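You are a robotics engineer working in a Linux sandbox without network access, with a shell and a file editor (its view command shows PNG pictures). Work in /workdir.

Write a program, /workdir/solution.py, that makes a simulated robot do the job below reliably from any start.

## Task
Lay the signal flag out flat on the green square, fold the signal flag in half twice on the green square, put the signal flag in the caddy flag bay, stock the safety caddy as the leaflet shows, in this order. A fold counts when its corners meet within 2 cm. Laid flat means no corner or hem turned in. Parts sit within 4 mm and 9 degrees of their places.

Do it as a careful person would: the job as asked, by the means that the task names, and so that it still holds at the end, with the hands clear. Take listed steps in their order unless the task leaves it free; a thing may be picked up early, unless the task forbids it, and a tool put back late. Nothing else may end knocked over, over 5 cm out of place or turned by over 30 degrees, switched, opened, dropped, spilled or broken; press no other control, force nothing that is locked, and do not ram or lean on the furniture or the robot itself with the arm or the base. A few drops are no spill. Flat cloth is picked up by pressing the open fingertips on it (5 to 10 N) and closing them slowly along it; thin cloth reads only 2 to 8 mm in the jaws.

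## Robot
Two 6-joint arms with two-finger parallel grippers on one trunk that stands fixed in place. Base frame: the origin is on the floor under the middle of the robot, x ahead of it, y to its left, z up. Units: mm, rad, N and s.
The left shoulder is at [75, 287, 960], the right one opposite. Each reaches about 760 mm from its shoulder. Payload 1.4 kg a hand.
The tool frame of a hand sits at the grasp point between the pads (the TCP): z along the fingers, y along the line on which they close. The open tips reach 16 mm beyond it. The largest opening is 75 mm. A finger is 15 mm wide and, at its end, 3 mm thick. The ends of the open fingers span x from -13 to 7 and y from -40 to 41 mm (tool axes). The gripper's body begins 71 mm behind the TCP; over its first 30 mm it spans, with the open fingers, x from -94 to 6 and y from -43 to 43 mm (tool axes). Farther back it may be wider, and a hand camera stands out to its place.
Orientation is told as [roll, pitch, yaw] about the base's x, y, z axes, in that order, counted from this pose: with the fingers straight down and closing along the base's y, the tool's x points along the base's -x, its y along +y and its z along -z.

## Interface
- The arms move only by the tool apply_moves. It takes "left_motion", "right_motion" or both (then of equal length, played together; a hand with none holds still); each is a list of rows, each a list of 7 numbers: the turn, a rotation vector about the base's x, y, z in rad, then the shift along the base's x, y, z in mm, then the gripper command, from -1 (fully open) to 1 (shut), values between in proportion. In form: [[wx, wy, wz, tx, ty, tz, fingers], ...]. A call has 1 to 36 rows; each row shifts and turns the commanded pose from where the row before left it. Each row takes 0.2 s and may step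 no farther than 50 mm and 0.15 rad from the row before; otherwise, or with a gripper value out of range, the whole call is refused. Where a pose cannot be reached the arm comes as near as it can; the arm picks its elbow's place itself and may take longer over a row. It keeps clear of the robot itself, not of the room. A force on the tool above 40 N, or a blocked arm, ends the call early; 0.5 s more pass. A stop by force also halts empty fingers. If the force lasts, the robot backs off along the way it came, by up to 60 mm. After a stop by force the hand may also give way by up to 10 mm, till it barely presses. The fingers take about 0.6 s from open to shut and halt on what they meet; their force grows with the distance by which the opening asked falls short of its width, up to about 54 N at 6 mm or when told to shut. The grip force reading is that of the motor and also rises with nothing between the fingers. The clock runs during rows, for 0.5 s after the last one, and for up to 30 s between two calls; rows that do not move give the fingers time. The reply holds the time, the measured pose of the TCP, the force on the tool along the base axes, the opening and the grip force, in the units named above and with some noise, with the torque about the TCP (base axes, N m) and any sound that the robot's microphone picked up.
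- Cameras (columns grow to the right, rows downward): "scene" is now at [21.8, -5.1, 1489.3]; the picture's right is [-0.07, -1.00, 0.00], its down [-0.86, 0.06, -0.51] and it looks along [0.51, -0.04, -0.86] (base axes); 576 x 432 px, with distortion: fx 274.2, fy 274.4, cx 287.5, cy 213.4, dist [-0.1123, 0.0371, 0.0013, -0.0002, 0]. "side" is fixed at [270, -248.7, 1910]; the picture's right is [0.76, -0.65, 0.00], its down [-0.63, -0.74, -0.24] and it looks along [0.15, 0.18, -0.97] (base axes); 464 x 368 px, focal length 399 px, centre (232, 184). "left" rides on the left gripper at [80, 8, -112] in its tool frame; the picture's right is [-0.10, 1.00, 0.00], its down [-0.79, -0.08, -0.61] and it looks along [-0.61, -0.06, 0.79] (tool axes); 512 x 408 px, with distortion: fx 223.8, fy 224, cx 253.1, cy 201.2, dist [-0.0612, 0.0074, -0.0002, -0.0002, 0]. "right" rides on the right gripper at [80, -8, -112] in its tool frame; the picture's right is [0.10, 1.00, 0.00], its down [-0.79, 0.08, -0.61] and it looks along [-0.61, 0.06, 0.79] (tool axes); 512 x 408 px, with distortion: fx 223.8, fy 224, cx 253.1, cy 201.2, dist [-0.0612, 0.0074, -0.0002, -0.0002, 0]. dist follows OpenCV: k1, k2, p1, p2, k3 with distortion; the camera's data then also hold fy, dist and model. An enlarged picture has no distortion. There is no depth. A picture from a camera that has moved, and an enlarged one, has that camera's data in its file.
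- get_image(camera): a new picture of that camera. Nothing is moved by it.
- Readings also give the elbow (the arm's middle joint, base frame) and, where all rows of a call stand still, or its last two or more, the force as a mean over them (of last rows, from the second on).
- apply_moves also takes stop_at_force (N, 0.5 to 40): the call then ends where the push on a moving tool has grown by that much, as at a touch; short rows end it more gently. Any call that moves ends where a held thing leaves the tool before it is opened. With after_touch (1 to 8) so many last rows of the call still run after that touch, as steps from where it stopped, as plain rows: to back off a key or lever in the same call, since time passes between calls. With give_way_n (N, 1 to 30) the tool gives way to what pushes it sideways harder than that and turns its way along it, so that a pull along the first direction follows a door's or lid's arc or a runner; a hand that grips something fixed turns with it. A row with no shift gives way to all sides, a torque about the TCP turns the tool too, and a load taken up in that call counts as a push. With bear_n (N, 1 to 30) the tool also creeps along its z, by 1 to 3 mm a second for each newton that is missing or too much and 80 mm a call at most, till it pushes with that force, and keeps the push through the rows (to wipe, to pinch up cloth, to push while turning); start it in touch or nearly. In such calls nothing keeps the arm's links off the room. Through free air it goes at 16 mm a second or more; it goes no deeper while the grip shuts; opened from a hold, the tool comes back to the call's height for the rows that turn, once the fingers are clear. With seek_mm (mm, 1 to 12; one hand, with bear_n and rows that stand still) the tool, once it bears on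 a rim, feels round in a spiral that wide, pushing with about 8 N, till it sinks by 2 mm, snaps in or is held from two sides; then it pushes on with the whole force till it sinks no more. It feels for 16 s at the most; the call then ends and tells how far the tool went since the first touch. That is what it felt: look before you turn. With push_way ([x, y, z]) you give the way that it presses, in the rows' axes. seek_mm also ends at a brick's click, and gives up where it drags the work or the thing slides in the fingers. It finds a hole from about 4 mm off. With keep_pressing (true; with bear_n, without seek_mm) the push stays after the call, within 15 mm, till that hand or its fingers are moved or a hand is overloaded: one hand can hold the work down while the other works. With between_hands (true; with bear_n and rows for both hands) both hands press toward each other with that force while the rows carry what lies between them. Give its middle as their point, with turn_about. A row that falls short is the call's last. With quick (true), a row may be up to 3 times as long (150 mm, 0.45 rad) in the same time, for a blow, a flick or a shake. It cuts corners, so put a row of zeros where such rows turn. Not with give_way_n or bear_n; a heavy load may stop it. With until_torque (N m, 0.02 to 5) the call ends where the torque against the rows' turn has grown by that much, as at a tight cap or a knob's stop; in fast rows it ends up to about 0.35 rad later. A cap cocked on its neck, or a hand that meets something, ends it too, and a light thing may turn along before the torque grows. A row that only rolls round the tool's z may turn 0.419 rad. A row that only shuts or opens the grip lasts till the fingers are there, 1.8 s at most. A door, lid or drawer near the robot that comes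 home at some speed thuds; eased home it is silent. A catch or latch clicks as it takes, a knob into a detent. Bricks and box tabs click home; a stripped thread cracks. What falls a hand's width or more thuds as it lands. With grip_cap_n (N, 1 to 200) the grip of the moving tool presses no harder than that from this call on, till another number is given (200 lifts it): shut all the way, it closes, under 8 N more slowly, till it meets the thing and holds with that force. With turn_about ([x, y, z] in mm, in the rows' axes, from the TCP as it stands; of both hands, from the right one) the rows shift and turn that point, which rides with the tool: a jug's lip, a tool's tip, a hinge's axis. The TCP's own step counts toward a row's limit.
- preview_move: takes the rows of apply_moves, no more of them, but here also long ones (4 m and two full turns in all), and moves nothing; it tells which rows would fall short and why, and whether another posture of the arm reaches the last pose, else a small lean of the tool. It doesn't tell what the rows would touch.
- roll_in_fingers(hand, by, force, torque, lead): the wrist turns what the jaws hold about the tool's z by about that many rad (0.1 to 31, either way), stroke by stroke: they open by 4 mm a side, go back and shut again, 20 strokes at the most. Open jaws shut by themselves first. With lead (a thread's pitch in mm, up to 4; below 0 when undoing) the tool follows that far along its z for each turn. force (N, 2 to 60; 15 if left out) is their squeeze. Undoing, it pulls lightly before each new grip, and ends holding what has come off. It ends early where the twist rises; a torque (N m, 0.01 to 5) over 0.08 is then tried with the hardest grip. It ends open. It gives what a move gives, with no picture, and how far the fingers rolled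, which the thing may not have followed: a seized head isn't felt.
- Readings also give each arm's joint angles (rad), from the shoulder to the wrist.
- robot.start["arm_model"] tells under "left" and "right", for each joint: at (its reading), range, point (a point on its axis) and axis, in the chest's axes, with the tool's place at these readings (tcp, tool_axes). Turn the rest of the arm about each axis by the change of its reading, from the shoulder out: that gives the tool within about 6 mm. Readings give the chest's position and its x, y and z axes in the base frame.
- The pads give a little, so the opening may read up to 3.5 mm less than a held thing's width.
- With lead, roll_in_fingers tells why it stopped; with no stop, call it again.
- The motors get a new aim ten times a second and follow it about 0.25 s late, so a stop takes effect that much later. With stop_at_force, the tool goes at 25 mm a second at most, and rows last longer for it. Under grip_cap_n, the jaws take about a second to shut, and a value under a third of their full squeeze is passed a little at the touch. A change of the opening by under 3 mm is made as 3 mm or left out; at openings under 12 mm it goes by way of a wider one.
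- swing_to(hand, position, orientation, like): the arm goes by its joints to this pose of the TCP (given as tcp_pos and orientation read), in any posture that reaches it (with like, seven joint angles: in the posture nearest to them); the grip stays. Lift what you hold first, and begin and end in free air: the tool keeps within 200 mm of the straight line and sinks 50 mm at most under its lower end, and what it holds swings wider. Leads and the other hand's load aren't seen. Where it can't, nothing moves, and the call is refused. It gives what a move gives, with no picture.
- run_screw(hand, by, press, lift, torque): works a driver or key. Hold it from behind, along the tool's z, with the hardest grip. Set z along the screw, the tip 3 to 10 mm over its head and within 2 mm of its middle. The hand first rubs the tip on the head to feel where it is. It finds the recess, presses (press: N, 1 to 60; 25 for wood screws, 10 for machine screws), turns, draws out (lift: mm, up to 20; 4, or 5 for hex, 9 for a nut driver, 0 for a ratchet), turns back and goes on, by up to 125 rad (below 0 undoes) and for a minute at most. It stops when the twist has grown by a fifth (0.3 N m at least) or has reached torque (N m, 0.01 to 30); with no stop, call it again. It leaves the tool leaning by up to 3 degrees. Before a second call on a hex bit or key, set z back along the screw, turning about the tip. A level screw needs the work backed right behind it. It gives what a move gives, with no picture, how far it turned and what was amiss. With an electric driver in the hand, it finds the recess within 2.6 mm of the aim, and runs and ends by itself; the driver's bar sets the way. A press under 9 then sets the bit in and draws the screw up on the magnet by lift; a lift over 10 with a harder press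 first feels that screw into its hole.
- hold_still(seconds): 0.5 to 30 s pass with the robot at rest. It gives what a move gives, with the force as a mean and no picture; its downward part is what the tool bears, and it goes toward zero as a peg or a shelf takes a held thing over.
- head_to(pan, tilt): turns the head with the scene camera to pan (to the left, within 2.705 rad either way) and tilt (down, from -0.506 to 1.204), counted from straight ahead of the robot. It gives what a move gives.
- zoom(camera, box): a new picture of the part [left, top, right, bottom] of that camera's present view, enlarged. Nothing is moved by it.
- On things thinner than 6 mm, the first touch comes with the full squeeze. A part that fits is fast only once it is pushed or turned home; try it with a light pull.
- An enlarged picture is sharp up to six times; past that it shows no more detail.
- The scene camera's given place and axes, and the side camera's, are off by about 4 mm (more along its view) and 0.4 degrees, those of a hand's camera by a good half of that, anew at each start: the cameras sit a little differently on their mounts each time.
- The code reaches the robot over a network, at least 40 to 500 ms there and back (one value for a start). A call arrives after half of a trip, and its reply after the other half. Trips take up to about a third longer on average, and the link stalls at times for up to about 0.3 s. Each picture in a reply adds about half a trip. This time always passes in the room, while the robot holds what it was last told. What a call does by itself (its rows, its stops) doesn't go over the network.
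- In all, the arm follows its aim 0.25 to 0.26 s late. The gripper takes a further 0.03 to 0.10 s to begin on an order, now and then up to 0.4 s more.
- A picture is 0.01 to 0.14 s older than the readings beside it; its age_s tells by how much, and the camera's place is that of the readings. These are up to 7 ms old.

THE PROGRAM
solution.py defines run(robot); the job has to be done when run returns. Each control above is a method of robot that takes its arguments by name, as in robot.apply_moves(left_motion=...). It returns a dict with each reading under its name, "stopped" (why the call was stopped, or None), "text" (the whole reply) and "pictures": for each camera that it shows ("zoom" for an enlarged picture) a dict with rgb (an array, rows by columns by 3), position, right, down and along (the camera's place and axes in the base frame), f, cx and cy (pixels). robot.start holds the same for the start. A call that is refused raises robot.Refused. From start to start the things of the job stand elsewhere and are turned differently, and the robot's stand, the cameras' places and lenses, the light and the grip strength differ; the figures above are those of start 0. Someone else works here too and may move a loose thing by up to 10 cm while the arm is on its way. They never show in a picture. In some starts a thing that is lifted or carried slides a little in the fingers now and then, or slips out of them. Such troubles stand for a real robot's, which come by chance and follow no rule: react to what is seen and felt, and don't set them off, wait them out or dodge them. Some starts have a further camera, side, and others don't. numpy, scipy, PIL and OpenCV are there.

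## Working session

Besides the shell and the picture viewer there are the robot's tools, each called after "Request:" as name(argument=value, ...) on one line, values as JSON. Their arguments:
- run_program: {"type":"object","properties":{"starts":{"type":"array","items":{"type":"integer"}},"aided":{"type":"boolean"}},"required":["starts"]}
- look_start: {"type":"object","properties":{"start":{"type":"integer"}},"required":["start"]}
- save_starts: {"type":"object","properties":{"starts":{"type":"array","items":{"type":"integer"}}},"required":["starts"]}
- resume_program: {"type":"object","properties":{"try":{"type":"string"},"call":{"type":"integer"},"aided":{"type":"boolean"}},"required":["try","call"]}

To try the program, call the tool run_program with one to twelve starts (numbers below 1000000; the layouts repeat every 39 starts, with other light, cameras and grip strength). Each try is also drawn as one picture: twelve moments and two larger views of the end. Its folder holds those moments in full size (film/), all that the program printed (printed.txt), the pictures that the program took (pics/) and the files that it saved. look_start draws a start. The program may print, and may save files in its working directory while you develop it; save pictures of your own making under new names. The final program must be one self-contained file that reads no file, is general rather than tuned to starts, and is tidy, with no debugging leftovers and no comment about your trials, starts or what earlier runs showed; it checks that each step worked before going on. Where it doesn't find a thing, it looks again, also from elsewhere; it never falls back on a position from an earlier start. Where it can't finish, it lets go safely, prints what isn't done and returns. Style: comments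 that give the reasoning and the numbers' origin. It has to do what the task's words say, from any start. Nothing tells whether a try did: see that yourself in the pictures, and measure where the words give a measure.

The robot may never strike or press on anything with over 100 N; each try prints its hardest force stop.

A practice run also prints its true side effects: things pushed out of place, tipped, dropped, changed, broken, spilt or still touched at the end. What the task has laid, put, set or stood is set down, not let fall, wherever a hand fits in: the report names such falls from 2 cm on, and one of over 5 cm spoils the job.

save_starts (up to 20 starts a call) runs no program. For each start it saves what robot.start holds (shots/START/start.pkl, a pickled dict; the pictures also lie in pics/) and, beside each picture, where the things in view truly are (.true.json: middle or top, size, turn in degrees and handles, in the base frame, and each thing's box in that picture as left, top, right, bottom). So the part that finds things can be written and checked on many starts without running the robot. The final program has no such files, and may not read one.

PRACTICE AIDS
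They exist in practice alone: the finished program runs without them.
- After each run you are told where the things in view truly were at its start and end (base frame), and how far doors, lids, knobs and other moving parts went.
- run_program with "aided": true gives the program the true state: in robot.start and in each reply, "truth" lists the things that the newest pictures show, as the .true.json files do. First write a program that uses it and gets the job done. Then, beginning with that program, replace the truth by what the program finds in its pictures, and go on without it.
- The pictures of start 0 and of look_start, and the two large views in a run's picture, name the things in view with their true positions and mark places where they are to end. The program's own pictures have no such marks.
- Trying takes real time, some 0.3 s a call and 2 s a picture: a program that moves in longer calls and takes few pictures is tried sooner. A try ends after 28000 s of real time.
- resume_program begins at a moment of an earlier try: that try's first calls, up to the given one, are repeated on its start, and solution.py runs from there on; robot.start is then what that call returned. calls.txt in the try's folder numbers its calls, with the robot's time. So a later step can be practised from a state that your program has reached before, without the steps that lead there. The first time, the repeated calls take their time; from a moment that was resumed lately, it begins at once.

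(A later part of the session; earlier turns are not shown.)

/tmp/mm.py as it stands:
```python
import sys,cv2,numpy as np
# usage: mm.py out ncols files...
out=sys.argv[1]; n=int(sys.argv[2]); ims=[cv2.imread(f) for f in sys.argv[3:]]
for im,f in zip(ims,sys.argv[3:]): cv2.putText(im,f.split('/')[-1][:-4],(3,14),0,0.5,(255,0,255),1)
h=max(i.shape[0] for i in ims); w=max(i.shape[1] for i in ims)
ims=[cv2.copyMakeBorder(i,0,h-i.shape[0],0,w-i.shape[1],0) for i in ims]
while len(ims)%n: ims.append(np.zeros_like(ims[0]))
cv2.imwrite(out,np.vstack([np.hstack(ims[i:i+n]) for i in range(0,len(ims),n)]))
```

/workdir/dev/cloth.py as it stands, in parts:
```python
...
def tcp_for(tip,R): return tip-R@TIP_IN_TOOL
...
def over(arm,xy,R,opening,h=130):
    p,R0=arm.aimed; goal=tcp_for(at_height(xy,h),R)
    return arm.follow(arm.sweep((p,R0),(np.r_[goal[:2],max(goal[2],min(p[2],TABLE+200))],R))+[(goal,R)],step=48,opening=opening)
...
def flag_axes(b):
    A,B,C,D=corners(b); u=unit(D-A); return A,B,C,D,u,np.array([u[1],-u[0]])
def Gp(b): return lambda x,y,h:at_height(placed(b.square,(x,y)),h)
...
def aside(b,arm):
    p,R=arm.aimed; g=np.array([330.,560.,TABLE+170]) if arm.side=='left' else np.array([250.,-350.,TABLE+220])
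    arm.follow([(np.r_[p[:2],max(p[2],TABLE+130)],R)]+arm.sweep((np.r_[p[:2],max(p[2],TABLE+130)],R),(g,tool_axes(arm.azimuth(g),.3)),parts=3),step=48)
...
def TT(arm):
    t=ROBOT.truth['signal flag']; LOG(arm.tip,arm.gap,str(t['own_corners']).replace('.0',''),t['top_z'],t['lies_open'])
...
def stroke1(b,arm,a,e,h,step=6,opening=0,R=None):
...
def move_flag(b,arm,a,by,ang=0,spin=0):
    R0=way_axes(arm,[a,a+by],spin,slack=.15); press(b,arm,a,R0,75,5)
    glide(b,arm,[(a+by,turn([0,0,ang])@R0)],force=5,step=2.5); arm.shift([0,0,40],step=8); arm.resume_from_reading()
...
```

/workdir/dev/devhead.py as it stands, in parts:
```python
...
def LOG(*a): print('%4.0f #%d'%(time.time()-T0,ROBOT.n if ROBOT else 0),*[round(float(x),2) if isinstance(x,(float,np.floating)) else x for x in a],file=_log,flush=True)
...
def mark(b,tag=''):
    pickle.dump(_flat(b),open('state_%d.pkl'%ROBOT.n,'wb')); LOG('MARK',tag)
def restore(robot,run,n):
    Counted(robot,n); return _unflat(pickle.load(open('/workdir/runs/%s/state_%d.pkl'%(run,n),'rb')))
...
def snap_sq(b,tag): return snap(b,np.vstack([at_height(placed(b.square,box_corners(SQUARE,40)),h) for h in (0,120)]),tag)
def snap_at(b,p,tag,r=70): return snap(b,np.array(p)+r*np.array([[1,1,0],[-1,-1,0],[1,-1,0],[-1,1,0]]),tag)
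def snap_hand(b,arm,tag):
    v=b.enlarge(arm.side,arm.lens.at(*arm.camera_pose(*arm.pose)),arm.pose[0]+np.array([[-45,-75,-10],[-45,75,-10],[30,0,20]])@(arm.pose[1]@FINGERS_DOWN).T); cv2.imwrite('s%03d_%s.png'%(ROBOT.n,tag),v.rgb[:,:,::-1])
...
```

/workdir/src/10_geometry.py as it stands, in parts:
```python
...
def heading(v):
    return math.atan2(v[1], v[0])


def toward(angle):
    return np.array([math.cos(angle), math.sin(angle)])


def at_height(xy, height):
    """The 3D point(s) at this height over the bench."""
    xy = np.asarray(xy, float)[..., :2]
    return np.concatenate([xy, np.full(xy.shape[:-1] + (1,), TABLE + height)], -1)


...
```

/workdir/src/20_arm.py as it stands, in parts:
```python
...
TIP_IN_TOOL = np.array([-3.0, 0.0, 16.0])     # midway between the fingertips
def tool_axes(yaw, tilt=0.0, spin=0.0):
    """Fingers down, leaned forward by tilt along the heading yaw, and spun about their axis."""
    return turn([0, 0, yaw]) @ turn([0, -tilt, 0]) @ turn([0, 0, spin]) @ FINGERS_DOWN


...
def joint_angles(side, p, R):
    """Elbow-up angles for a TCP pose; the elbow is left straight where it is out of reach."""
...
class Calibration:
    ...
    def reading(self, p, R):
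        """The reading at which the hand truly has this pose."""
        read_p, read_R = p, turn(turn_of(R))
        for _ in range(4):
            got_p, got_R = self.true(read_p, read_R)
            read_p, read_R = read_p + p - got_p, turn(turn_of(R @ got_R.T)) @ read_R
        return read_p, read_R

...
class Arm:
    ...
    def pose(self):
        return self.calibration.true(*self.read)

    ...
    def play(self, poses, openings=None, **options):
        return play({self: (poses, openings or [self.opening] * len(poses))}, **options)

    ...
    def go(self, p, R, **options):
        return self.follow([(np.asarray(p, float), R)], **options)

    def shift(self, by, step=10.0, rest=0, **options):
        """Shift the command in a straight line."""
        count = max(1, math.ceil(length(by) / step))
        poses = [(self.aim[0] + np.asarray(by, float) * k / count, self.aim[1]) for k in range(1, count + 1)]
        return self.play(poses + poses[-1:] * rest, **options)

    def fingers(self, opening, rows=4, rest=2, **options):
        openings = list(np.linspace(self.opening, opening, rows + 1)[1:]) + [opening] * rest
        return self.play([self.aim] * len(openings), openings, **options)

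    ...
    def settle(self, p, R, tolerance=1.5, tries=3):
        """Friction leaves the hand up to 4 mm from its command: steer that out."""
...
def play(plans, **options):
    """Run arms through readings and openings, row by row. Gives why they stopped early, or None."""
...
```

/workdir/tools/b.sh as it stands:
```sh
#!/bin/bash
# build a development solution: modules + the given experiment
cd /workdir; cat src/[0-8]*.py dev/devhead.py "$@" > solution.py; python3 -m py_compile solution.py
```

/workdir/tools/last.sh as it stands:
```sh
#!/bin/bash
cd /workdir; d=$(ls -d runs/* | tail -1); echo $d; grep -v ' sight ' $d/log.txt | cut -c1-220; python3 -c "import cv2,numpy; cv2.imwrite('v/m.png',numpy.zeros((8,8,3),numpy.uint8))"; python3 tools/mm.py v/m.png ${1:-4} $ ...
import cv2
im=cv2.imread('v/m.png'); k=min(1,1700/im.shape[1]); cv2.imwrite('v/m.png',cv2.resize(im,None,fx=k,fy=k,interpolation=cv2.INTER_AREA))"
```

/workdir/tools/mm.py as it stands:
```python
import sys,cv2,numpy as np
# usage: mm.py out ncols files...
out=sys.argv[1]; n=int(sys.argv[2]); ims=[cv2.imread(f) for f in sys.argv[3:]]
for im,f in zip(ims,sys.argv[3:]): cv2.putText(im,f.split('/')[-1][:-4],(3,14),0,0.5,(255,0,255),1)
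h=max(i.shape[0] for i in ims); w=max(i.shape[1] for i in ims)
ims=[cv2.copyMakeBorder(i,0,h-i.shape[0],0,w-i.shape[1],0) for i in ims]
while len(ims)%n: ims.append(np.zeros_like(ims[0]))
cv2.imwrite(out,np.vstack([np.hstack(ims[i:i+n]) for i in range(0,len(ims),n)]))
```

```bash
cd /workdir; cat > dev/e49.py <<'E'
def run(robot):
    b=restore(robot,'057_start0',192); L,R=b.left,b.right; G=Gp(b); snap_sq(b,'start')
    for k,(s,h) in enumerate(((40,0),(265,0),(150,0),(40,-1),(265,-1),(150,-1),(90,-1.5),(215,-1.5))):
        A,B,C,D,u,v=flag_axes(b)
        wB,wC=(381+(B-A)@v)/2-10,(381+(C-A)@v)/2-10; w=wB+(wC-wB)*s/305
        f=A+s*u+w*v; stroke1(b,L,f-50*v,f+70*v,h); snap_sq(b,'k%d'%k); mark(b)
    aside(b,L); snap_sq(b,'end'); mark(b)
E
tools/b.sh dev/cloth.py dev/e49.py
```

```text
(no output)
```

Request:
resume_program(try="057_start0", call=192, aided=true)

```text
start 0: the program ran to its end; ended at 489 s after 67 calls; force stops 0; side effects: none; picture: runs/058_start0/film.png
truly, at the start (base frame, mm): signal flag middle [485.0, 176.0, 743.0], its own corners [[326.0, 320.0, 740.0], [334.0, 25.0, 740.0], [550.0, 239.0, 741.0], [629.0, 351.0, 740.0]], 74% lying open; green square top [485.0, 215.0, 740.0], turned -90.0 degrees; caddy flag bay top [437.0, -135.0, 744.0], turned -90.0 degrees; signal horn middle [485.0, -342.0, 804.0], turned 43.0 degrees; flashlight middle [572.0, -547.0, 797.0], turned 57.0 degrees; spare plug tube middle [487.0, -420.0, 790.0], turned -137.0 degrees; shear pin tube middle [365.0, -455.0, 775.0], turned -53.0 degrees; large bung middle [425.0, -474.0, 782.0], turned 18.0 degrees; medium bung middle [553.0, -440.0, 776.0], turned -125.0 degrees; small bung middle [420.0, -359.0, 770.0], turned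 -109.0 degrees; patch tub middle [360.0, -324.0, 778.0], turned -177.0 degrees; safety caddy middle [500.0, -135.0, 760.0], turned -90.0 degrees
truly, at the end (base frame, mm): signal flag middle [490.0, 169.0, 741.0], its own corners [[317.0, 325.0, 740.0], [349.0, 79.0, 741.0], [650.0, 113.0, 741.0], [620.0, 362.0, 740.0]], 84% lying open; green square top [485.0, 215.0, 740.0], turned -90.0 degrees; caddy flag bay top [437.0, -135.0, 744.0], turned -90.0 degrees; signal horn middle [485.0, -342.0, 804.0], turned 43.0 degrees; flashlight middle [572.0, -547.0, 797.0], turned 57.0 degrees; spare plug tube middle [487.0, -420.0, 790.0], turned -137.0 degrees; shear pin tube middle [365.0, -455.0, 775.0], turned -53.0 degrees; large bung middle [425.0, -474.0, 782.0], turned 18.0 degrees; medium bung middle [553.0, -440.0, 776.0], turned -125.0 degrees; small bung middle [420.0, -359.0, 770.0], turned -109.0 degrees; patch tub middle [360.0, -324.0, 778.0], turned -177.0 degrees
```

```bash
cd /workdir; tools/last.sh 4
```

```text
runs/058_start0
 146 #193 snap start [[300.0, 421.0, 740.0], [332.0, 172.0, 740.0], [631.0, 218.0, 741.0], [603.0, 460.0, 740.0]] 760.0 0.84
 170 #199 stroke [366.06 173.94] [382.36  55.05] [ 5.23  0.13  0.06 -0.46]
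 172 #201 snap k0 [[300.0, 421.0, 740.0], [331.0, 169.0, 740.0], [629.0, 221.0, 741.0], [603.0, 460.0, 740.0]] 757.0 0.84
 172 #201 MARK 
 193 #207 stroke [588.43 208.44] [604.74  89.55] [ 5.86  0.94  0.24 -0.86]
 194 #209 snap k1 [[300.0, 421.0, 740.0], [333.0, 178.0, 741.0], [634.0, 212.0, 741.0], [603.0, 460.0, 740.0]] 756.0 0.84
 194 #209 MARK 
 217 #215 stroke [474.86 190.14] [491.17  71.25] [ 4.47 -0.55  1.08 -0.87]
 219 #217 snap k2 [[300.0, 421.0, 740.0], [332.0, 175.0, 741.0], [633.0, 213.0, 741.0], [603.0, 460.0, 740.0]] 755.0 0.84
 219 #217 MARK 
 243 #223 stroke [365.93 174.88] [382.24  55.99] [ 2.31 -0.82 -0.9  -0.45]
 245 #225 snap k3 [[300.0, 421.0, 740.0], [331.0, 169.0, 740.0], [630.0, 219.0, 741.0], [603.0, 460.0, 740.0]] 756.0 0.84
 245 #225 MARK 
 265 #231 stroke [588.56 207.53] [604.86  88.65] [ 2.57  0.77 -0.82 -1.06]
 267 #233 snap k4 [[300.0, 421.0, 740.0], [333.0, 177.0, 741.0], [634.0, 212.0, 741.0], [603.0, 460.0, 740.0]] 756.0 0.84
 267 #233 MARK 
 290 #239 stroke [474.9  189.89] [491.21  71.  ] [ 2.56 -1.73 -0.48 -0.92]
 292 #241 snap k5 [[300.0, 421.0, 740.0], [333.0, 174.0, 741.0], [633.0, 213.0, 741.0], [603.0, 460.0, 740.0]] 755.0 0.84
 292 #241 MARK 
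 322 #247 stroke [415.53 181.22] [431.83  62.33] [ 1.47 -1.79 -1.06 -1.96]
 328 #249 snap k6 [[280.0, 340.0, 740.0], [337.0, 92.0, 740.0], [630.0, 171.0, 741.0], [577.0, 410.0, 740.0]] 755.0 0.84
 328 #249 MARK 
 356 #255 stroke [541.62 144.52] [570.12  27.95] [ 2.14 -1.06 -1.16 -0.66]
 359 #257 snap k7 [[317.0, 325.0, 740.0], [349.0, 79.0, 741.0], [650.0, 113.0, 741.0], [620.0, 362.0, 740.0]] 754.0 0.84
 359 #257 MARK 
 363 #259 snap end [[317.0, 325.0, 740.0], [349.0, 79.0, 741.0], [650.0, 113.0, 741.0], [620.0, 362.0, 740.0]] 754.0 0.84
 363 #259 MARK 
```

View /workdir/v/m.png

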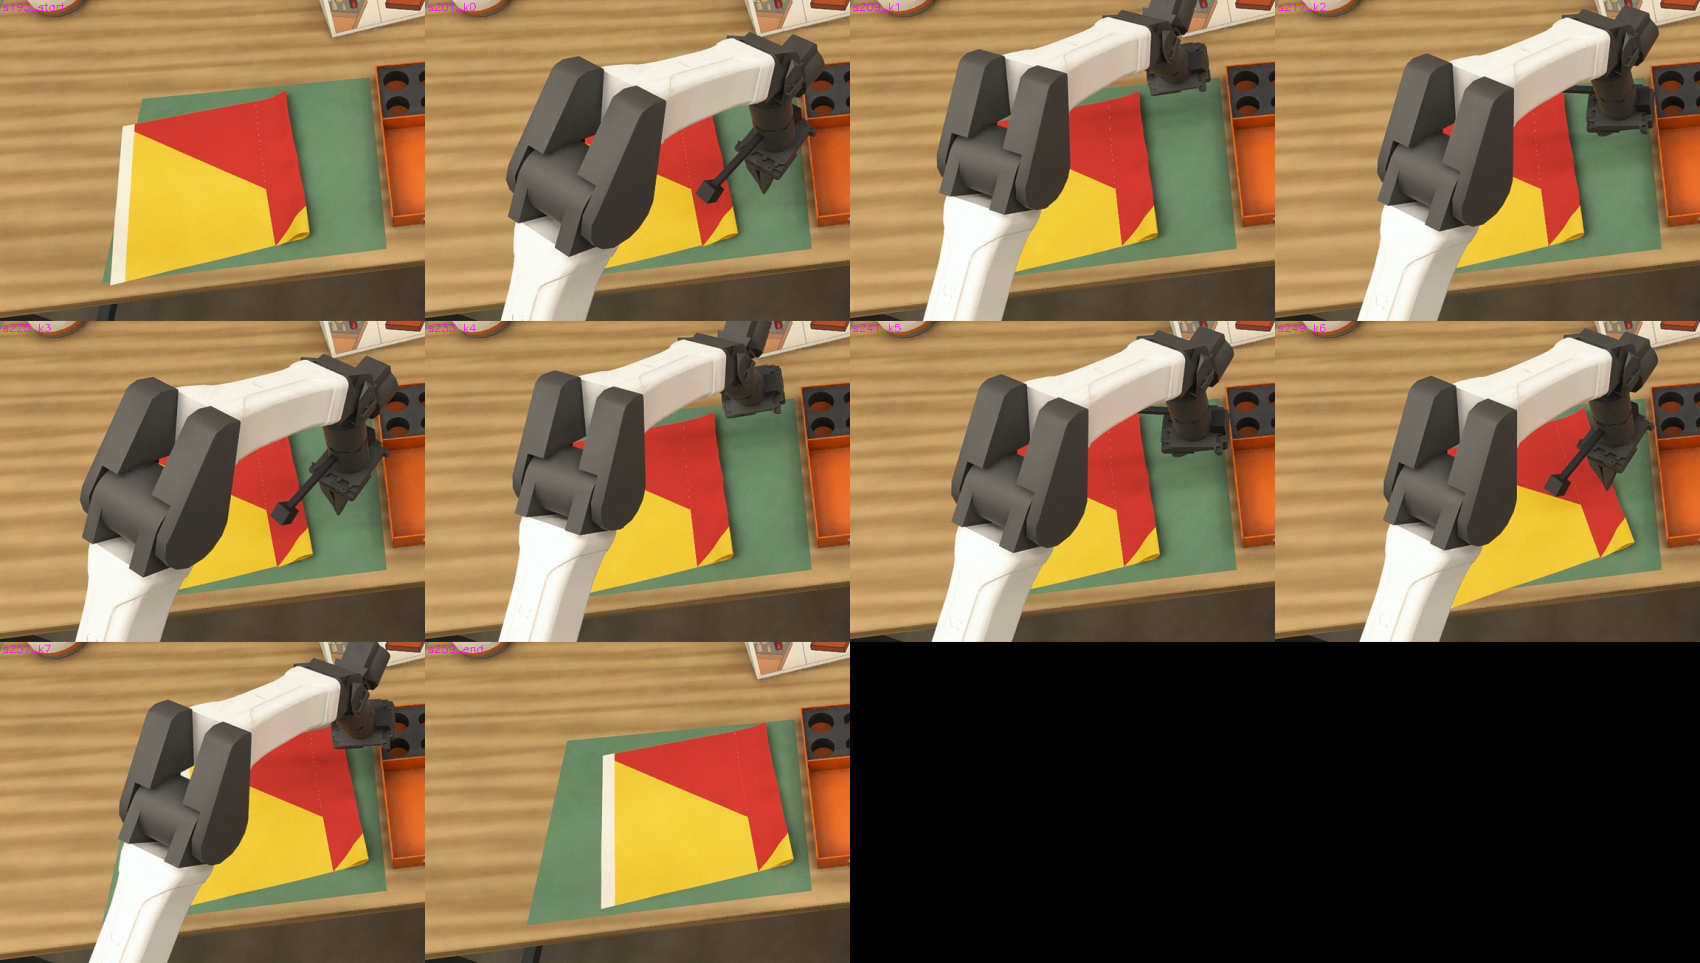

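```bash
cd /workdir; python3 -c "
import cv2,numpy as np
a=cv2.imread('runs/058_start0/s259_end.png'); b=cv2.imread('runs/056_start0/'+sorted([f for f in __import__('os').listdir('runs/056_start0') if f.startswith('s') and f.endswith('png')])[0]); print(a.shape,b.shape)
k=1.6
cv2.imwrite('v/m.png',np.hstack([cv2.resize(x,None,fx=k,fy=k,interpolation=cv2.INTER_CUBIC) for x in (a,b)]))"; ls runs/056_start0 | head -40; cat dev/e47.py
```

```text
(435, 576, 3) (435, 576, 3)
calls.txt
film
film.png
log.txt
pics
printed.txt
s083_moved.png
s091_k0.png
s099_k1.png
s107_k2.png
s115_k3.png
s123_k4.png
s131_k5.png
s133_end.png
solution.py
state_133.pkl
state_83.pkl
trace.txt
def run(robot):
    b=restore(robot,'040_start0',73); L,R=b.left,b.right; G=Gp(b); snap_sq(b,'start')
    A,B,C,D,u,v=flag_axes(b); move_flag(b,L,A+150*u+110*v,np.array([-25,110]),0,math.pi/2); aside(b,L); snap_sq(b,'moved'); mark(b)
    for k in range(6):
        A,B,C,D,u,v=flag_axes(b); s=(240,190,250,150,240,190)[k]
        wB,wC=(381+(B-A)@v)/2-10,(381+(C-A)@v)/2-10; w=wB+(wC-wB)*s/305
        f=A+s*u+w*v; stroke1(b,L,f-55*v,f+60*v,10); snap_sq(b,'k%d'%k)
    aside(b,L); snap_sq(b,'end'); mark(b)
```

View /workdir/v/m.png

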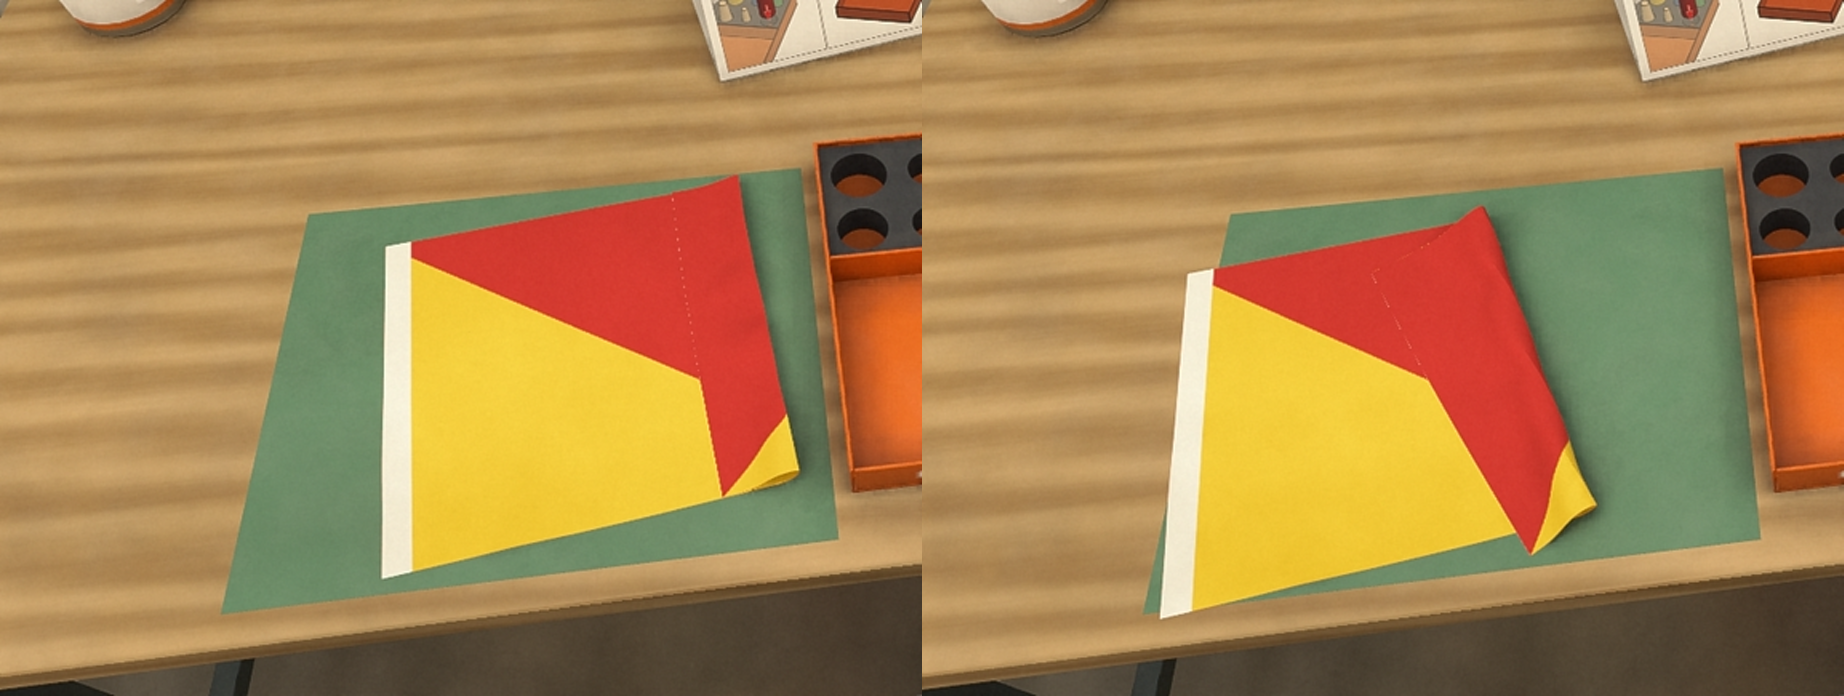

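```bash
cd /workdir; cat >> dev/cloth.py <<'E'
def scoop2(b,arm,edge,head,tilt=42,opening=40,spin=90,depth=10,h=1,pics=True):
    R=tool_axes(head,math.radians(tilt),math.radians(spin)); d=toward(head)
    low=TIP_IN_TOOL+[0,np.sign(spin)*(opening/2+1.5),0]
    if (R@low)[2]>(R@TIP_IN_TOOL)[2]: low=low*[1,-1,1]
    at=lambda xy,h: at_height(xy,h)-R@low
    lowp=lambda: arm.pose[0]+arm.pose[1]@low
    xy=edge-d*18
    over(arm,xy+d*12,R,opening,h=110)
    arm.go(at(xy,h+10),R,step=25,rest=2); arm.settle(at(xy,h+10),R,tolerance=2); 
    arm.shift(at_height(xy+4*d,h)-lowp(),step=5,rest=1); LOG('down',lowp(),arm.force)
    if pics: snap_hand(b,arm,'down')
    arm.shift(at_height(edge-3*d,h)-lowp(),step=5,rest=1); LOG('near',lowp(),arm.force)
    arm.shift(at_height(edge+depth*d,h)-lowp(),step=5,rest=1); LOG('in',lowp(),arm.force)
    if pics: snap_hand(b,arm,'in')
    arm.fingers(19,rows=4,rest=0); arm.play([arm.aim],[0]); LOG('shut',arm.tip,arm.gap)
    if pics: snap_hand(b,arm,'shut')
    return arm.gap>.3
E
cat > dev/e50.py <<'E'
def run(robot):
    b=restore(robot,'057_start0',192); L,R=b.left,b.right; G=Gp(b); snap_sq(b,'start')
    A,B,C,D,u,v=flag_axes(b); hd=heading(u); wB=(B-A)@v; LOG('wB',wB)
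    e=B+38*v
    scoop2(b,L,e,hd); TT(L); mark(b)
    t0=L.tip; r=40; c=t0[:2]+v*22
    for k,ph in enumerate(np.radians([60,90,120,150,172])):
        Rk=tool_axes(hd,math.radians(42),math.pi/2-(ph-math.radians(30))/math.radians(142)*math.pi)
        s=L.go(tcp_for(at_height(c-v*r*math.cos(ph),r*math.sin(ph)+6),Rk),Rk,step=10); snap_at(b,at_height(e+100*u,20),'t%d'%k,r=130); LOG(L.tip,L.gap,s)
    mark(b)
    L.fingers(20,rows=1,rest=3); L.shift(np.r_[-25*u,4],step=6); L.shift([0,0,80],step=20)
    aside(b,L); snap_sq(b,'end'); mark(b)
E
tools/b.sh dev/cloth.py dev/e50.py
```

```text
(no output)
```

Request:
resume_program(try="057_start0", call=192, aided=true)

```text
start 0: the program ran to its end; ended at 413 s after 29 calls; force stops 0; side effects: none; picture: runs/059_start0/film.png
truly, at the start (base frame, mm): signal flag middle [485.0, 176.0, 743.0], its own corners [[326.0, 320.0, 740.0], [334.0, 25.0, 740.0], [550.0, 239.0, 741.0], [629.0, 351.0, 740.0]], 74% lying open; green square top [485.0, 215.0, 740.0], turned -90.0 degrees; caddy flag bay top [437.0, -135.0, 744.0], turned -90.0 degrees; signal horn middle [485.0, -342.0, 804.0], turned 43.0 degrees; flashlight middle [572.0, -547.0, 797.0], turned 57.0 degrees; spare plug tube middle [487.0, -420.0, 790.0], turned -137.0 degrees; shear pin tube middle [365.0, -455.0, 775.0], turned -53.0 degrees; large bung middle [425.0, -474.0, 782.0], turned 18.0 degrees; medium bung middle [553.0, -440.0, 776.0], turned -125.0 degrees; small bung middle [420.0, -359.0, 770.0], turned -109.0 degrees; patch tub middle [360.0, -324.0, 778.0], turned -177.0 degrees; safety caddy middle [500.0, -135.0, 760.0], turned -90.0 degrees
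truly, at the end (base frame, mm): signal flag middle [473.0, 266.0, 741.0], its own corners [[300.0, 421.0, 740.0], [332.0, 172.0, 740.0], [631.0, 218.0, 741.0], [603.0, 460.0, 740.0]], 84% lying open; green square top [485.0, 215.0, 740.0], turned -90.0 degrees; caddy flag bay top [437.0, -135.0, 744.0], turned -90.0 degrees; signal horn middle [485.0, -342.0, 804.0], turned 43.0 degrees; flashlight middle [572.0, -547.0, 797.0], turned 57.0 degrees; spare plug tube middle [487.0, -420.0, 790.0], turned -137.0 degrees; shear pin tube middle [365.0, -455.0, 775.0], turned -53.0 degrees; large bung middle [425.0, -474.0, 782.0], turned 18.0 degrees; medium bung middle [553.0, -440.0, 776.0], turned -125.0 degrees; small bung middle [420.0, -359.0, 770.0], turned -109.0 degrees; patch tub middle [360.0, -324.0, 778.0], turned -177.0 degrees
```

```bash
cd /workdir; tools/last.sh 4
```

```text
runs/059_start0
   2 #193 snap start [[300.0, 421.0, 740.0], [332.0, 172.0, 740.0], [631.0, 218.0, 741.0], [603.0, 460.0, 740.0]] 760.0 0.84
   2 #193 wB 251.05
   6 #194 STOPPED out of reach
   7 #195 STOPPED out of reach
   9 #196 STOPPED out of reach
   9 #197 STOPPED out of reach
  10 #198 STOPPED out of reach
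  12 #199 STOPPED out of reach
  12 #199 down [334.13 152.21 830.1 ] [ 5.2 -3.1  1.7]
  14 #201 STOPPED out of reach
  14 #201 near [319.04 160.47 786.59] [ 1.7 -0.8  3.9]
  16 #202 STOPPED out of reach
  16 #202 in [325.23 155.92 769.46] [ 0.3 -1.8  3.9]
  20 #205 shut [336.78 157.34 789.83] 0.0
  21 #206 [336.78 157.34 789.83] 0.0 [[300, 421, 740], [332, 172, 740], [631, 218, 741], [603, 460, 740]] 760.0 0.84
  21 #206 MARK 
  25 #208 snap t0 [[300.0, 421.0, 740.0], [332.0, 172.0, 740.0], [631.0, 218.0, 741.0], [603.0, 460.0, 740.0]] 760.0 0.84
  25 #208 [354.29 145.19 811.97] 0.0 None
  27 #210 snap t1 [[300.0, 421.0, 740.0], [332.0, 172.0, 740.0], [631.0, 218.0, 741.0], [603.0, 460.0, 740.0]] 760.0 0.84
  27 #210 [355.38 123.4  814.99] 0.0 None
  30 #212 snap t2 [[300.0, 421.0, 740.0], [332.0, 172.0, 740.0], [631.0, 218.0, 741.0], [603.0, 460.0, 740.0]] 760.0 0.84
  30 #212 [356.63 102.39 807.14] 0.0 None
  32 #214 snap t3 [[300.0, 421.0, 740.0], [332.0, 172.0, 740.0], [631.0, 218.0, 741.0], [603.0, 460.0, 740.0]] 760.0 0.84
  32 #214 [357.62  89.12 790.65] 0.0 None
  35 #216 snap t4 [[300.0, 421.0, 740.0], [332.0, 172.0, 740.0], [631.0, 218.0, 741.0], [603.0, 460.0, 740.0]] 760.0 0.84
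  35 #216 [356.91  87.13 774.35] 0.0 None
  35 #216 MARK 
  44 #221 snap end [[300.0, 421.0, 740.0], [332.0, 172.0, 740.0], [631.0, 218.0, 741.0], [603.0, 460.0, 740.0]] 760.0 0.84
  44 #221 MARK 
```

View /workdir/v/m.png

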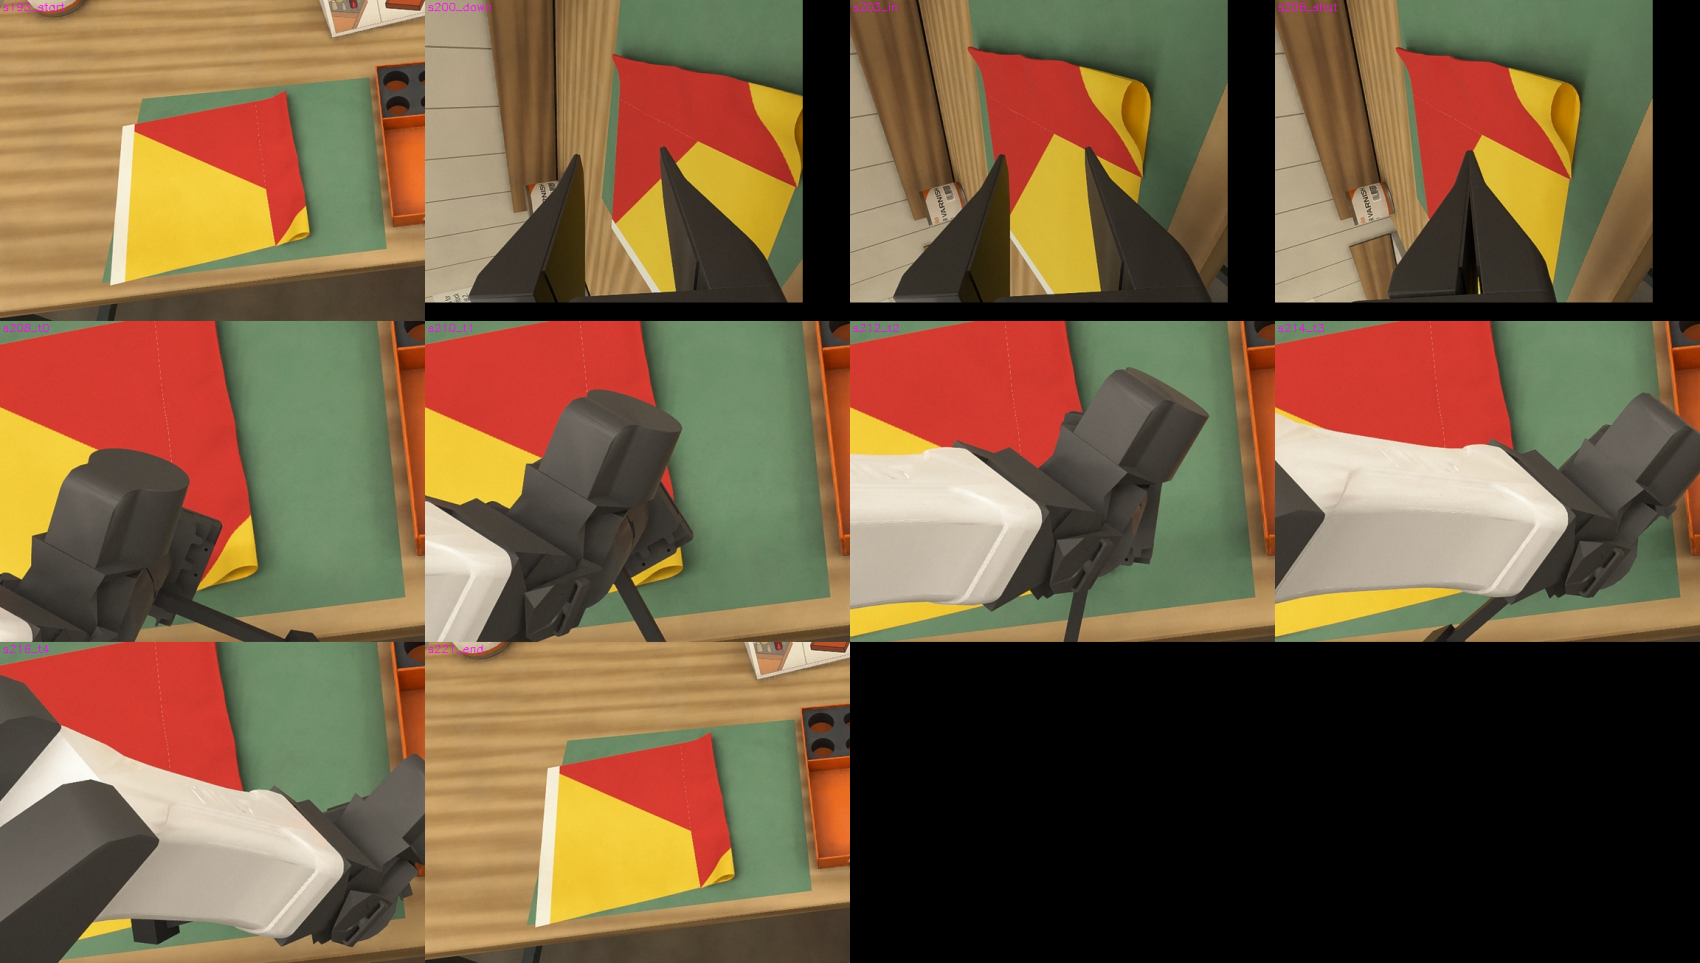

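```bash
cd /workdir; head -8 runs/059_start0/trace.txt | cut -c1-420; cat > dev/e50.py <<'E'
def run(robot):
    b=restore(robot,'057_start0',192); L,R=b.left,b.right; G=Gp(b); snap_sq(b,'start')
    A,B,C,D,u,v=flag_axes(b); hd=heading(u); Rr=tool_axes(hd,math.radians(42),math.pi/2); LOG(joint_angles('left',*L.calibration.reading(tcp_for(at_height(B+38*v,20),Rr),Rr)))
    move_flag(b,L,A+130*u+170*v,np.array([40,140]),0,math.pi/2); aside(b,L); snap_at(b,at_height(A+[190,0],0),'moved',r=220); mark(b)
    A,B,C,D,u,v=flag_axes(b); hd=heading(u); wB=(B-A)@v; LOG('wB',wB)
    e=B+42*v
    scoop2(b,L,e,hd); TT(L); mark(b)
    t0=L.tip; r=40; c=t0[:2]+v*22
    for k,ph in enumerate(np.radians([60,90,120,150,172])):
        Rk=tool_axes(hd,math.radians(42),math.pi/2-(ph-math.radians(30))/math.radians(142)*math.pi)
        s=L.go(tcp_for(at_height(c-v*r*math.cos(ph),r*math.sin(ph)+6),Rk),Rk,step=10); snap_hand(b,L,'t%d'%k); TT(L)
    mark(b)
    L.fingers(20,rows=1,rest=3); L.shift(np.r_[-25*u,4],step=6); L.shift([0,0,80],step=20)
    aside(b,L);  snap_at(b,at_height(A+[150,-180],0),'end',r=220); mark(b)
E
tools/b.sh dev/cloth.py dev/e50.py
```

```text
194 374.8 left 19 {} [348.4, 161.5, 888.6] [-1.089, 0.162, 1.641] [0.3, 0.1, 1.6] [0.07, 0.11, -0.06] 40.0 0.2 None ['left hand out of reach, approached as far as the arm can: row 16 (row 16: joint 3, 6 at its end (1 is at the shoulder); short by 14.0 mm and 0.105 rad)']
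195 376.1 left 8 {} [354.0, 159.2, 884.1] [-1.119, 0.187, 1.641] [5.9, -3.2, 2.6] [0.0, 0.01, 0.03] 40.0 0.0 None ['left hand out of reach, approached as far as the arm can: row 1 (row 1: joint 3, 6 at its end (1 is at the shoulder); short by 10.0 mm and 0.017 rad)']
196 377.0 left 3 {} [353.2, 156.7, 880.3] [-1.119, 0.178, 1.637] [4.9, -4.0, 2.6] [0.03, 0.05, -0.05] 40.0 0.0 None ['left hand out of reach, approached as far as the arm can: row 1 (row 1: joint 3, 6 at its end (1 is at the shoulder); short by 7.0 mm and 0.017 rad)']
197 378.0 left 3 {} [353.5, 156.5, 880.4] [-1.122, 0.178, 1.643] [3.4, -1.4, 0.9] [0.0, -0.02, -0.05] 40.0 0.1 None ['left hand out of reach, approached as far as the arm can: row 1 (row 1: joint 3, 6 at its end (1 is at the shoulder); short by 8.0 mm and 0.035 rad)']
198 379.0 left 3 {} [351.8, 158.2, 868.9] [-1.094, 0.148, 1.651] [1.8, -1.7, 1.0] [0.0, 0.0, 0.0] 40.0 0.0 None ['left hand out of reach, approached as far as the arm can: row 1 (row 1: joint 3, 6 at its end (1 is at the shoulder); short by 7.0 mm and 0.017 rad)']
199 380.9 left 25 {} [350.1, 155.1, 845.3] [-1.1, 0.143, 1.646] [5.2, -3.1, 1.7] [0.01, 0.03, -0.06] 40.0 0.0 None ['left hand out of reach, approached as far as the arm can: row 6 (row 6: joint 3, 6 at its end (1 is at the shoulder); short by 6.0 mm and 0.0 rad)']
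201 383.1 left 20 {} [336.9, 162.3, 803.8] [-1.023, 0.073, 1.649] [1.7, -0.8, 3.9] [0.19, 0.32, 0.01] 40.0 0.1 None ['left hand out of reach, approached as far as the arm can: row 5 (row 5: joint 3, 4, 6 at its end (1 is at the shoulder); short by 4.0 mm and 0.0 rad)']
202 384.9 left 13 {} [343.4, 157.3, 787.1] [-1.004, 0.056, 1.653] [0.3, -1.8, 3.9] [0.22, 0.35, 0.01] 40.0 0.0 None ['left hand out of reach, approached as far as the arm can: row 5 (row 5: joint 4, 6 at its end (1 is at the shoulder); short by 6.0 mm and 0.0 rad)']
```

Request:
resume_program(try="057_start0", call=192, aided=true)

```text
start 0: the program ran to its end; ended at 439 s after 37 calls; force stops 0; side effects: none; picture: runs/060_start0/film.png
truly, at the start (base frame, mm): signal flag middle [485.0, 176.0, 743.0], its own corners [[326.0, 320.0, 740.0], [334.0, 25.0, 740.0], [550.0, 239.0, 741.0], [629.0, 351.0, 740.0]], 74% lying open; green square top [485.0, 215.0, 740.0], turned -90.0 degrees; caddy flag bay top [437.0, -135.0, 744.0], turned -90.0 degrees; signal horn middle [485.0, -342.0, 804.0], turned 43.0 degrees; flashlight middle [572.0, -547.0, 797.0], turned 57.0 degrees; spare plug tube middle [487.0, -420.0, 790.0], turned -137.0 degrees; shear pin tube middle [365.0, -455.0, 775.0], turned -53.0 degrees; large bung middle [425.0, -474.0, 782.0], turned 18.0 degrees; medium bung middle [553.0, -440.0, 776.0], turned -125.0 degrees; small bung middle [420.0, -359.0, 770.0], turned -109.0 degrees; patch tub middle [360.0, -324.0, 778.0], turned -177.0 degrees; safety caddy middle [500.0, -135.0, 760.0], turned -90.0 degrees
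truly, at the end (base frame, mm): signal flag middle [497.0, 370.0, 743.0], its own corners [[314.0, 517.0, 740.0], [427.0, 188.0, 789.0], [655.0, 333.0, 741.0], [614.0, 572.0, 740.0]], 84% lying open; green square top [485.0, 215.0, 740.0], turned -90.0 degrees; caddy flag bay top [437.0, -135.0, 744.0], turned -90.0 degrees; signal horn middle [485.0, -342.0, 804.0], turned 43.0 degrees; flashlight middle [572.0, -547.0, 797.0], turned 57.0 degrees; spare plug tube middle [487.0, -420.0, 790.0], turned -137.0 degrees; shear pin tube middle [365.0, -455.0, 775.0], turned -53.0 degrees; large bung middle [425.0, -474.0, 782.0], turned 18.0 degrees; medium bung middle [553.0, -440.0, 776.0], turned -125.0 degrees; small bung middle [420.0, -359.0, 770.0], turned -109.0 degrees; patch tub middle [360.0, -324.0, 778.0], turned -177.0 degrees
```

```bash
cd /workdir; tools/last.sh 4
```

```text
runs/060_start0
   1 #193 snap start [[300.0, 421.0, 740.0], [332.0, 172.0, 740.0], [631.0, 218.0, 741.0], [603.0, 460.0, 740.0]] 760.0 0.84
   1 #193 [-0.7   0.4   1.17 -2.05  0.53  2.25]
  13 #198 down [442.53 271.25 735.67] [-1.39  0.81  5.16] [-0.33 -0.08  0.  ]
  58 #200 glide [480.5  409.31 735.28] [-3.2 -2.9  7.2] None
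  66 #203 snap moved [[337.0, 554.0, 740.0], [370.0, 305.0, 740.0], [670.0, 352.0, 741.0], [640.0, 594.0, 740.0]] 760.0 0.84
  66 #203 MARK 
  66 #203 wB 251.18
  72 #207 down [355.56 262.82 741.36] [-0.6 -0.3  2.2]
  77 #209 near [371.2  265.78 744.2 ] [-1.1 -0.3  1.8]
  81 #210 in [378.76 267.12 741.37] [-1.8 -0.3  1.6]
  92 #213 shut [391.72 269.55 753.28] 1.6
  93 #214 [391.72 269.55 753.28] 1.6 [[337, 553, 740], [381, 304, 771], [670, 353, 741], [639, 594, 740]] 774.0 0.83
  93 #214 MARK 
 109 #216 [395.34 269.46 786.83] 1.6 [[335, 552, 740], [402, 302, 817], [661, 348, 741], [638, 585, 740]] 817.0 0.79
 124 #218 [395.36 248.2  791.41] 1.6 [[325, 536, 740], [418, 261, 836], [656, 341, 741], [627, 577, 740]] 836.0 0.81
 135 #220 [398.18 226.76 785.78] 1.6 [[317, 523, 740], [424, 215, 830], [654, 338, 741], [618, 573, 740]] 830.0 0.82
 148 #222 [396.73 215.05 769.07] 1.6 [[315, 518, 741], [415, 183, 804], [650, 337, 741], [615, 572, 740]] 804.0 0.83
 159 #224 [396.86 210.57 754.64] 1.6 [[316, 516, 754], [404, 169, 779], [652, 325, 765], [614, 572, 740]] 779.0 0.84
 159 #224 MARK 
 181 #229 snap end [[314.0, 517.0, 740.0], [427.0, 188.0, 789.0], [655.0, 333.0, 741.0], [614.0, 572.0, 740.0]] 789.0 0.84
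 181 #229 MARK 
```

View /workdir/v/m.png

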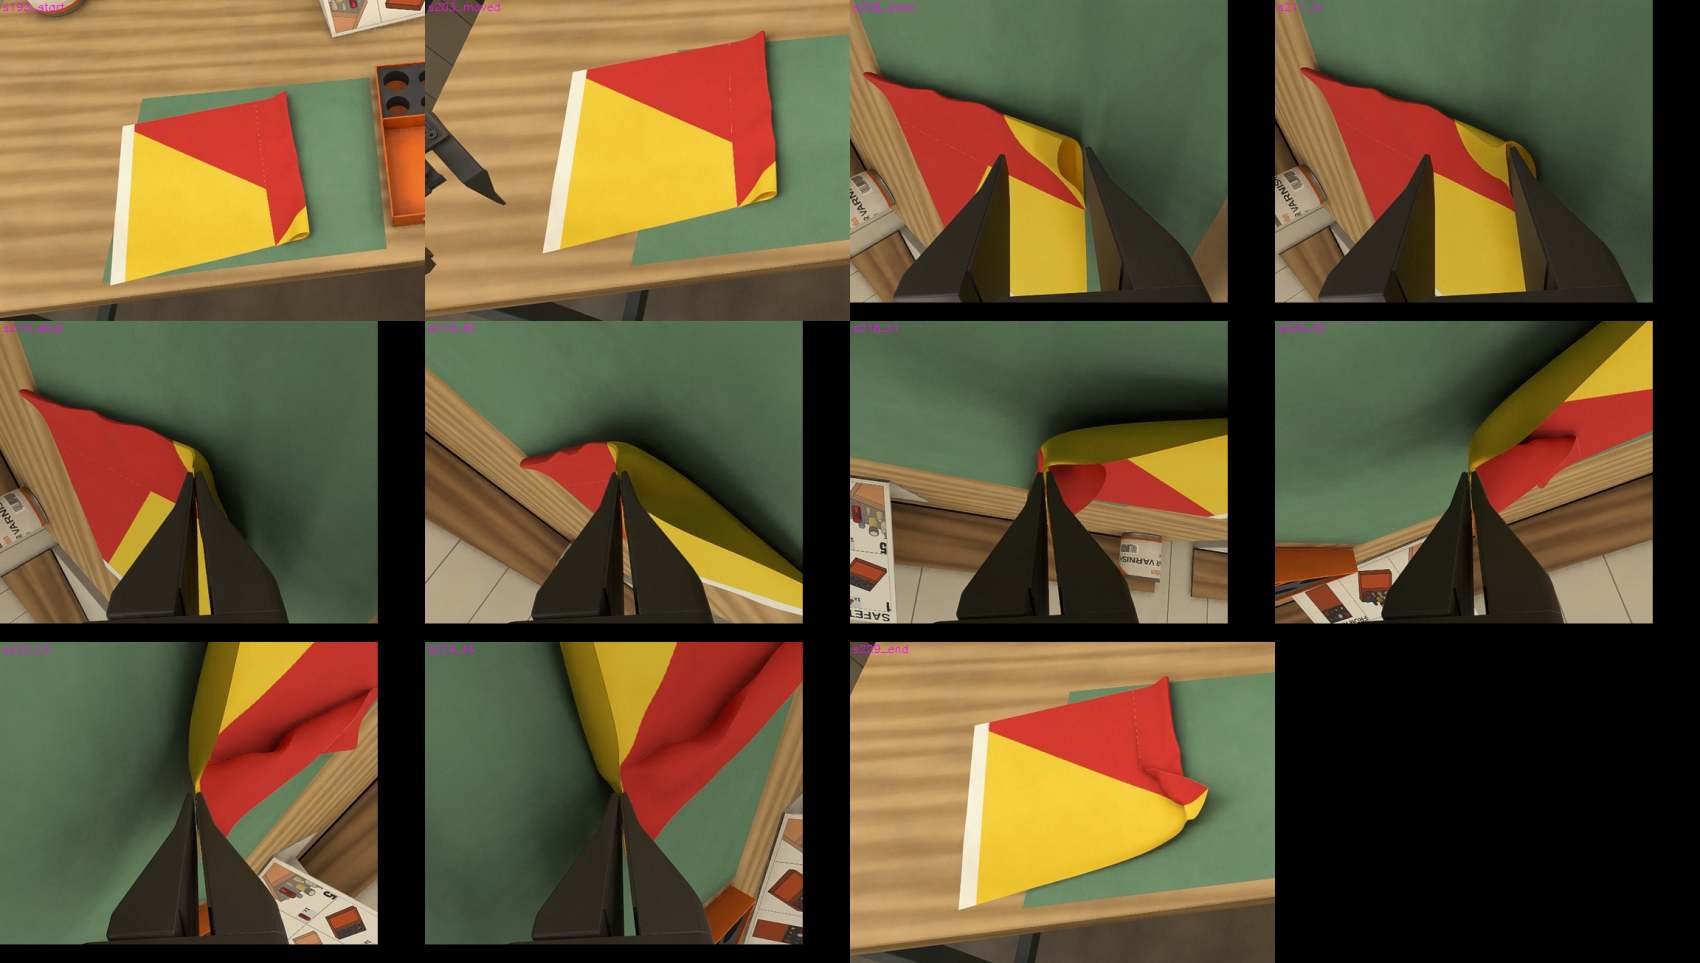

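```bash
cd /workdir; cat >> dev/cloth.py <<'E'
def hook_in(b,arm,edge,head,tilt=50,spin=90,depth=18,h=2,opening=0):
    R=tool_axes(head,math.radians(tilt),math.radians(spin)); d=toward(head)
    xy=edge-d*18
    over(arm,xy+d*12,R,opening,h=110)
    p=tcp_for(at_height(xy,h+10),R); arm.go(p,R,step=25,rest=2); arm.settle(p,R,tolerance=2)
    for k in (-14,-3,depth): arm.shift(at_height(edge+k*d,h)-arm.tip,step=5,rest=1); LOG('in',arm.tip,arm.force)
    return R
E
cat > dev/e51.py <<'E'
def run(robot):
    b=restore(robot,'060_start0',203); L,R=b.left,b.right; G=Gp(b); snap_hand(b,L,'start')
    snap_at(b,at_height([500,400],0),'start',r=200)
    A,B,C,D,u,v=flag_axes(b); hd=heading(u)
    e=B+42*v
    Rk=hook_in(b,L,e,hd); snap_hand(b,L,'in'); TT(L); mark(b)
    for k,(du,dv,h) in enumerate(((24,0,14),(36,4,22),(50,15,24),(65,30,20),(80,48,15),(100,70,12))):
        L.go(tcp_for(at_height(e+du*u+dv*v,h),Rk),Rk,step=5); snap_hand(b,L,'t%d'%k); TT(L)
    L.shift(np.r_[-20*u,70],step=10)
    aside(b,L);  snap_at(b,at_height(A+[150,-180],0),'end',r=220); mark(b)
E
tools/b.sh dev/cloth.py dev/e51.py
```

```text
(no output)
```

Request:
resume_program(try="060_start0", call=203, aided=true)

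```text
start 0: the program ran to its end; ended at 431 s after 24 calls; force stops 0; side effects: none; picture: runs/061_start0/film.png
truly, at the start (base frame, mm): signal flag middle [485.0, 176.0, 743.0], its own corners [[326.0, 320.0, 740.0], [334.0, 25.0, 740.0], [550.0, 239.0, 741.0], [629.0, 351.0, 740.0]], 74% lying open; green square top [485.0, 215.0, 740.0], turned -90.0 degrees; caddy flag bay top [437.0, -135.0, 744.0], turned -90.0 degrees; signal horn middle [485.0, -342.0, 804.0], turned 43.0 degrees; flashlight middle [572.0, -547.0, 797.0], turned 57.0 degrees; spare plug tube middle [487.0, -420.0, 790.0], turned -137.0 degrees; shear pin tube middle [365.0, -455.0, 775.0], turned -53.0 degrees; large bung middle [425.0, -474.0, 782.0], turned 18.0 degrees; medium bung middle [553.0, -440.0, 776.0], turned -125.0 degrees; small bung middle [420.0, -359.0, 770.0], turned -109.0 degrees; patch tub middle [360.0, -324.0, 778.0], turned -177.0 degrees; safety caddy middle [500.0, -135.0, 760.0], turned -90.0 degrees
truly, at the end (base frame, mm): signal flag middle [511.0, 400.0, 741.0], its own corners [[337.0, 554.0, 740.0], [370.0, 305.0, 740.0], [670.0, 352.0, 741.0], [640.0, 594.0, 740.0]], 84% lying open; green square top [485.0, 215.0, 740.0], turned -90.0 degrees; caddy flag bay top [437.0, -135.0, 744.0], turned -90.0 degrees; signal horn middle [485.0, -342.0, 804.0], turned 43.0 degrees; flashlight middle [572.0, -547.0, 797.0], turned 57.0 degrees; spare plug tube middle [487.0, -420.0, 790.0], turned -137.0 degrees; shear pin tube middle [365.0, -455.0, 775.0], turned -53.0 degrees; large bung middle [425.0, -474.0, 782.0], turned 18.0 degrees; medium bung middle [553.0, -440.0, 776.0], turned -125.0 degrees; small bung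 middle [420.0, -359.0, 770.0], turned -109.0 degrees; patch tub middle [360.0, -324.0, 778.0], turned -177.0 degrees
```

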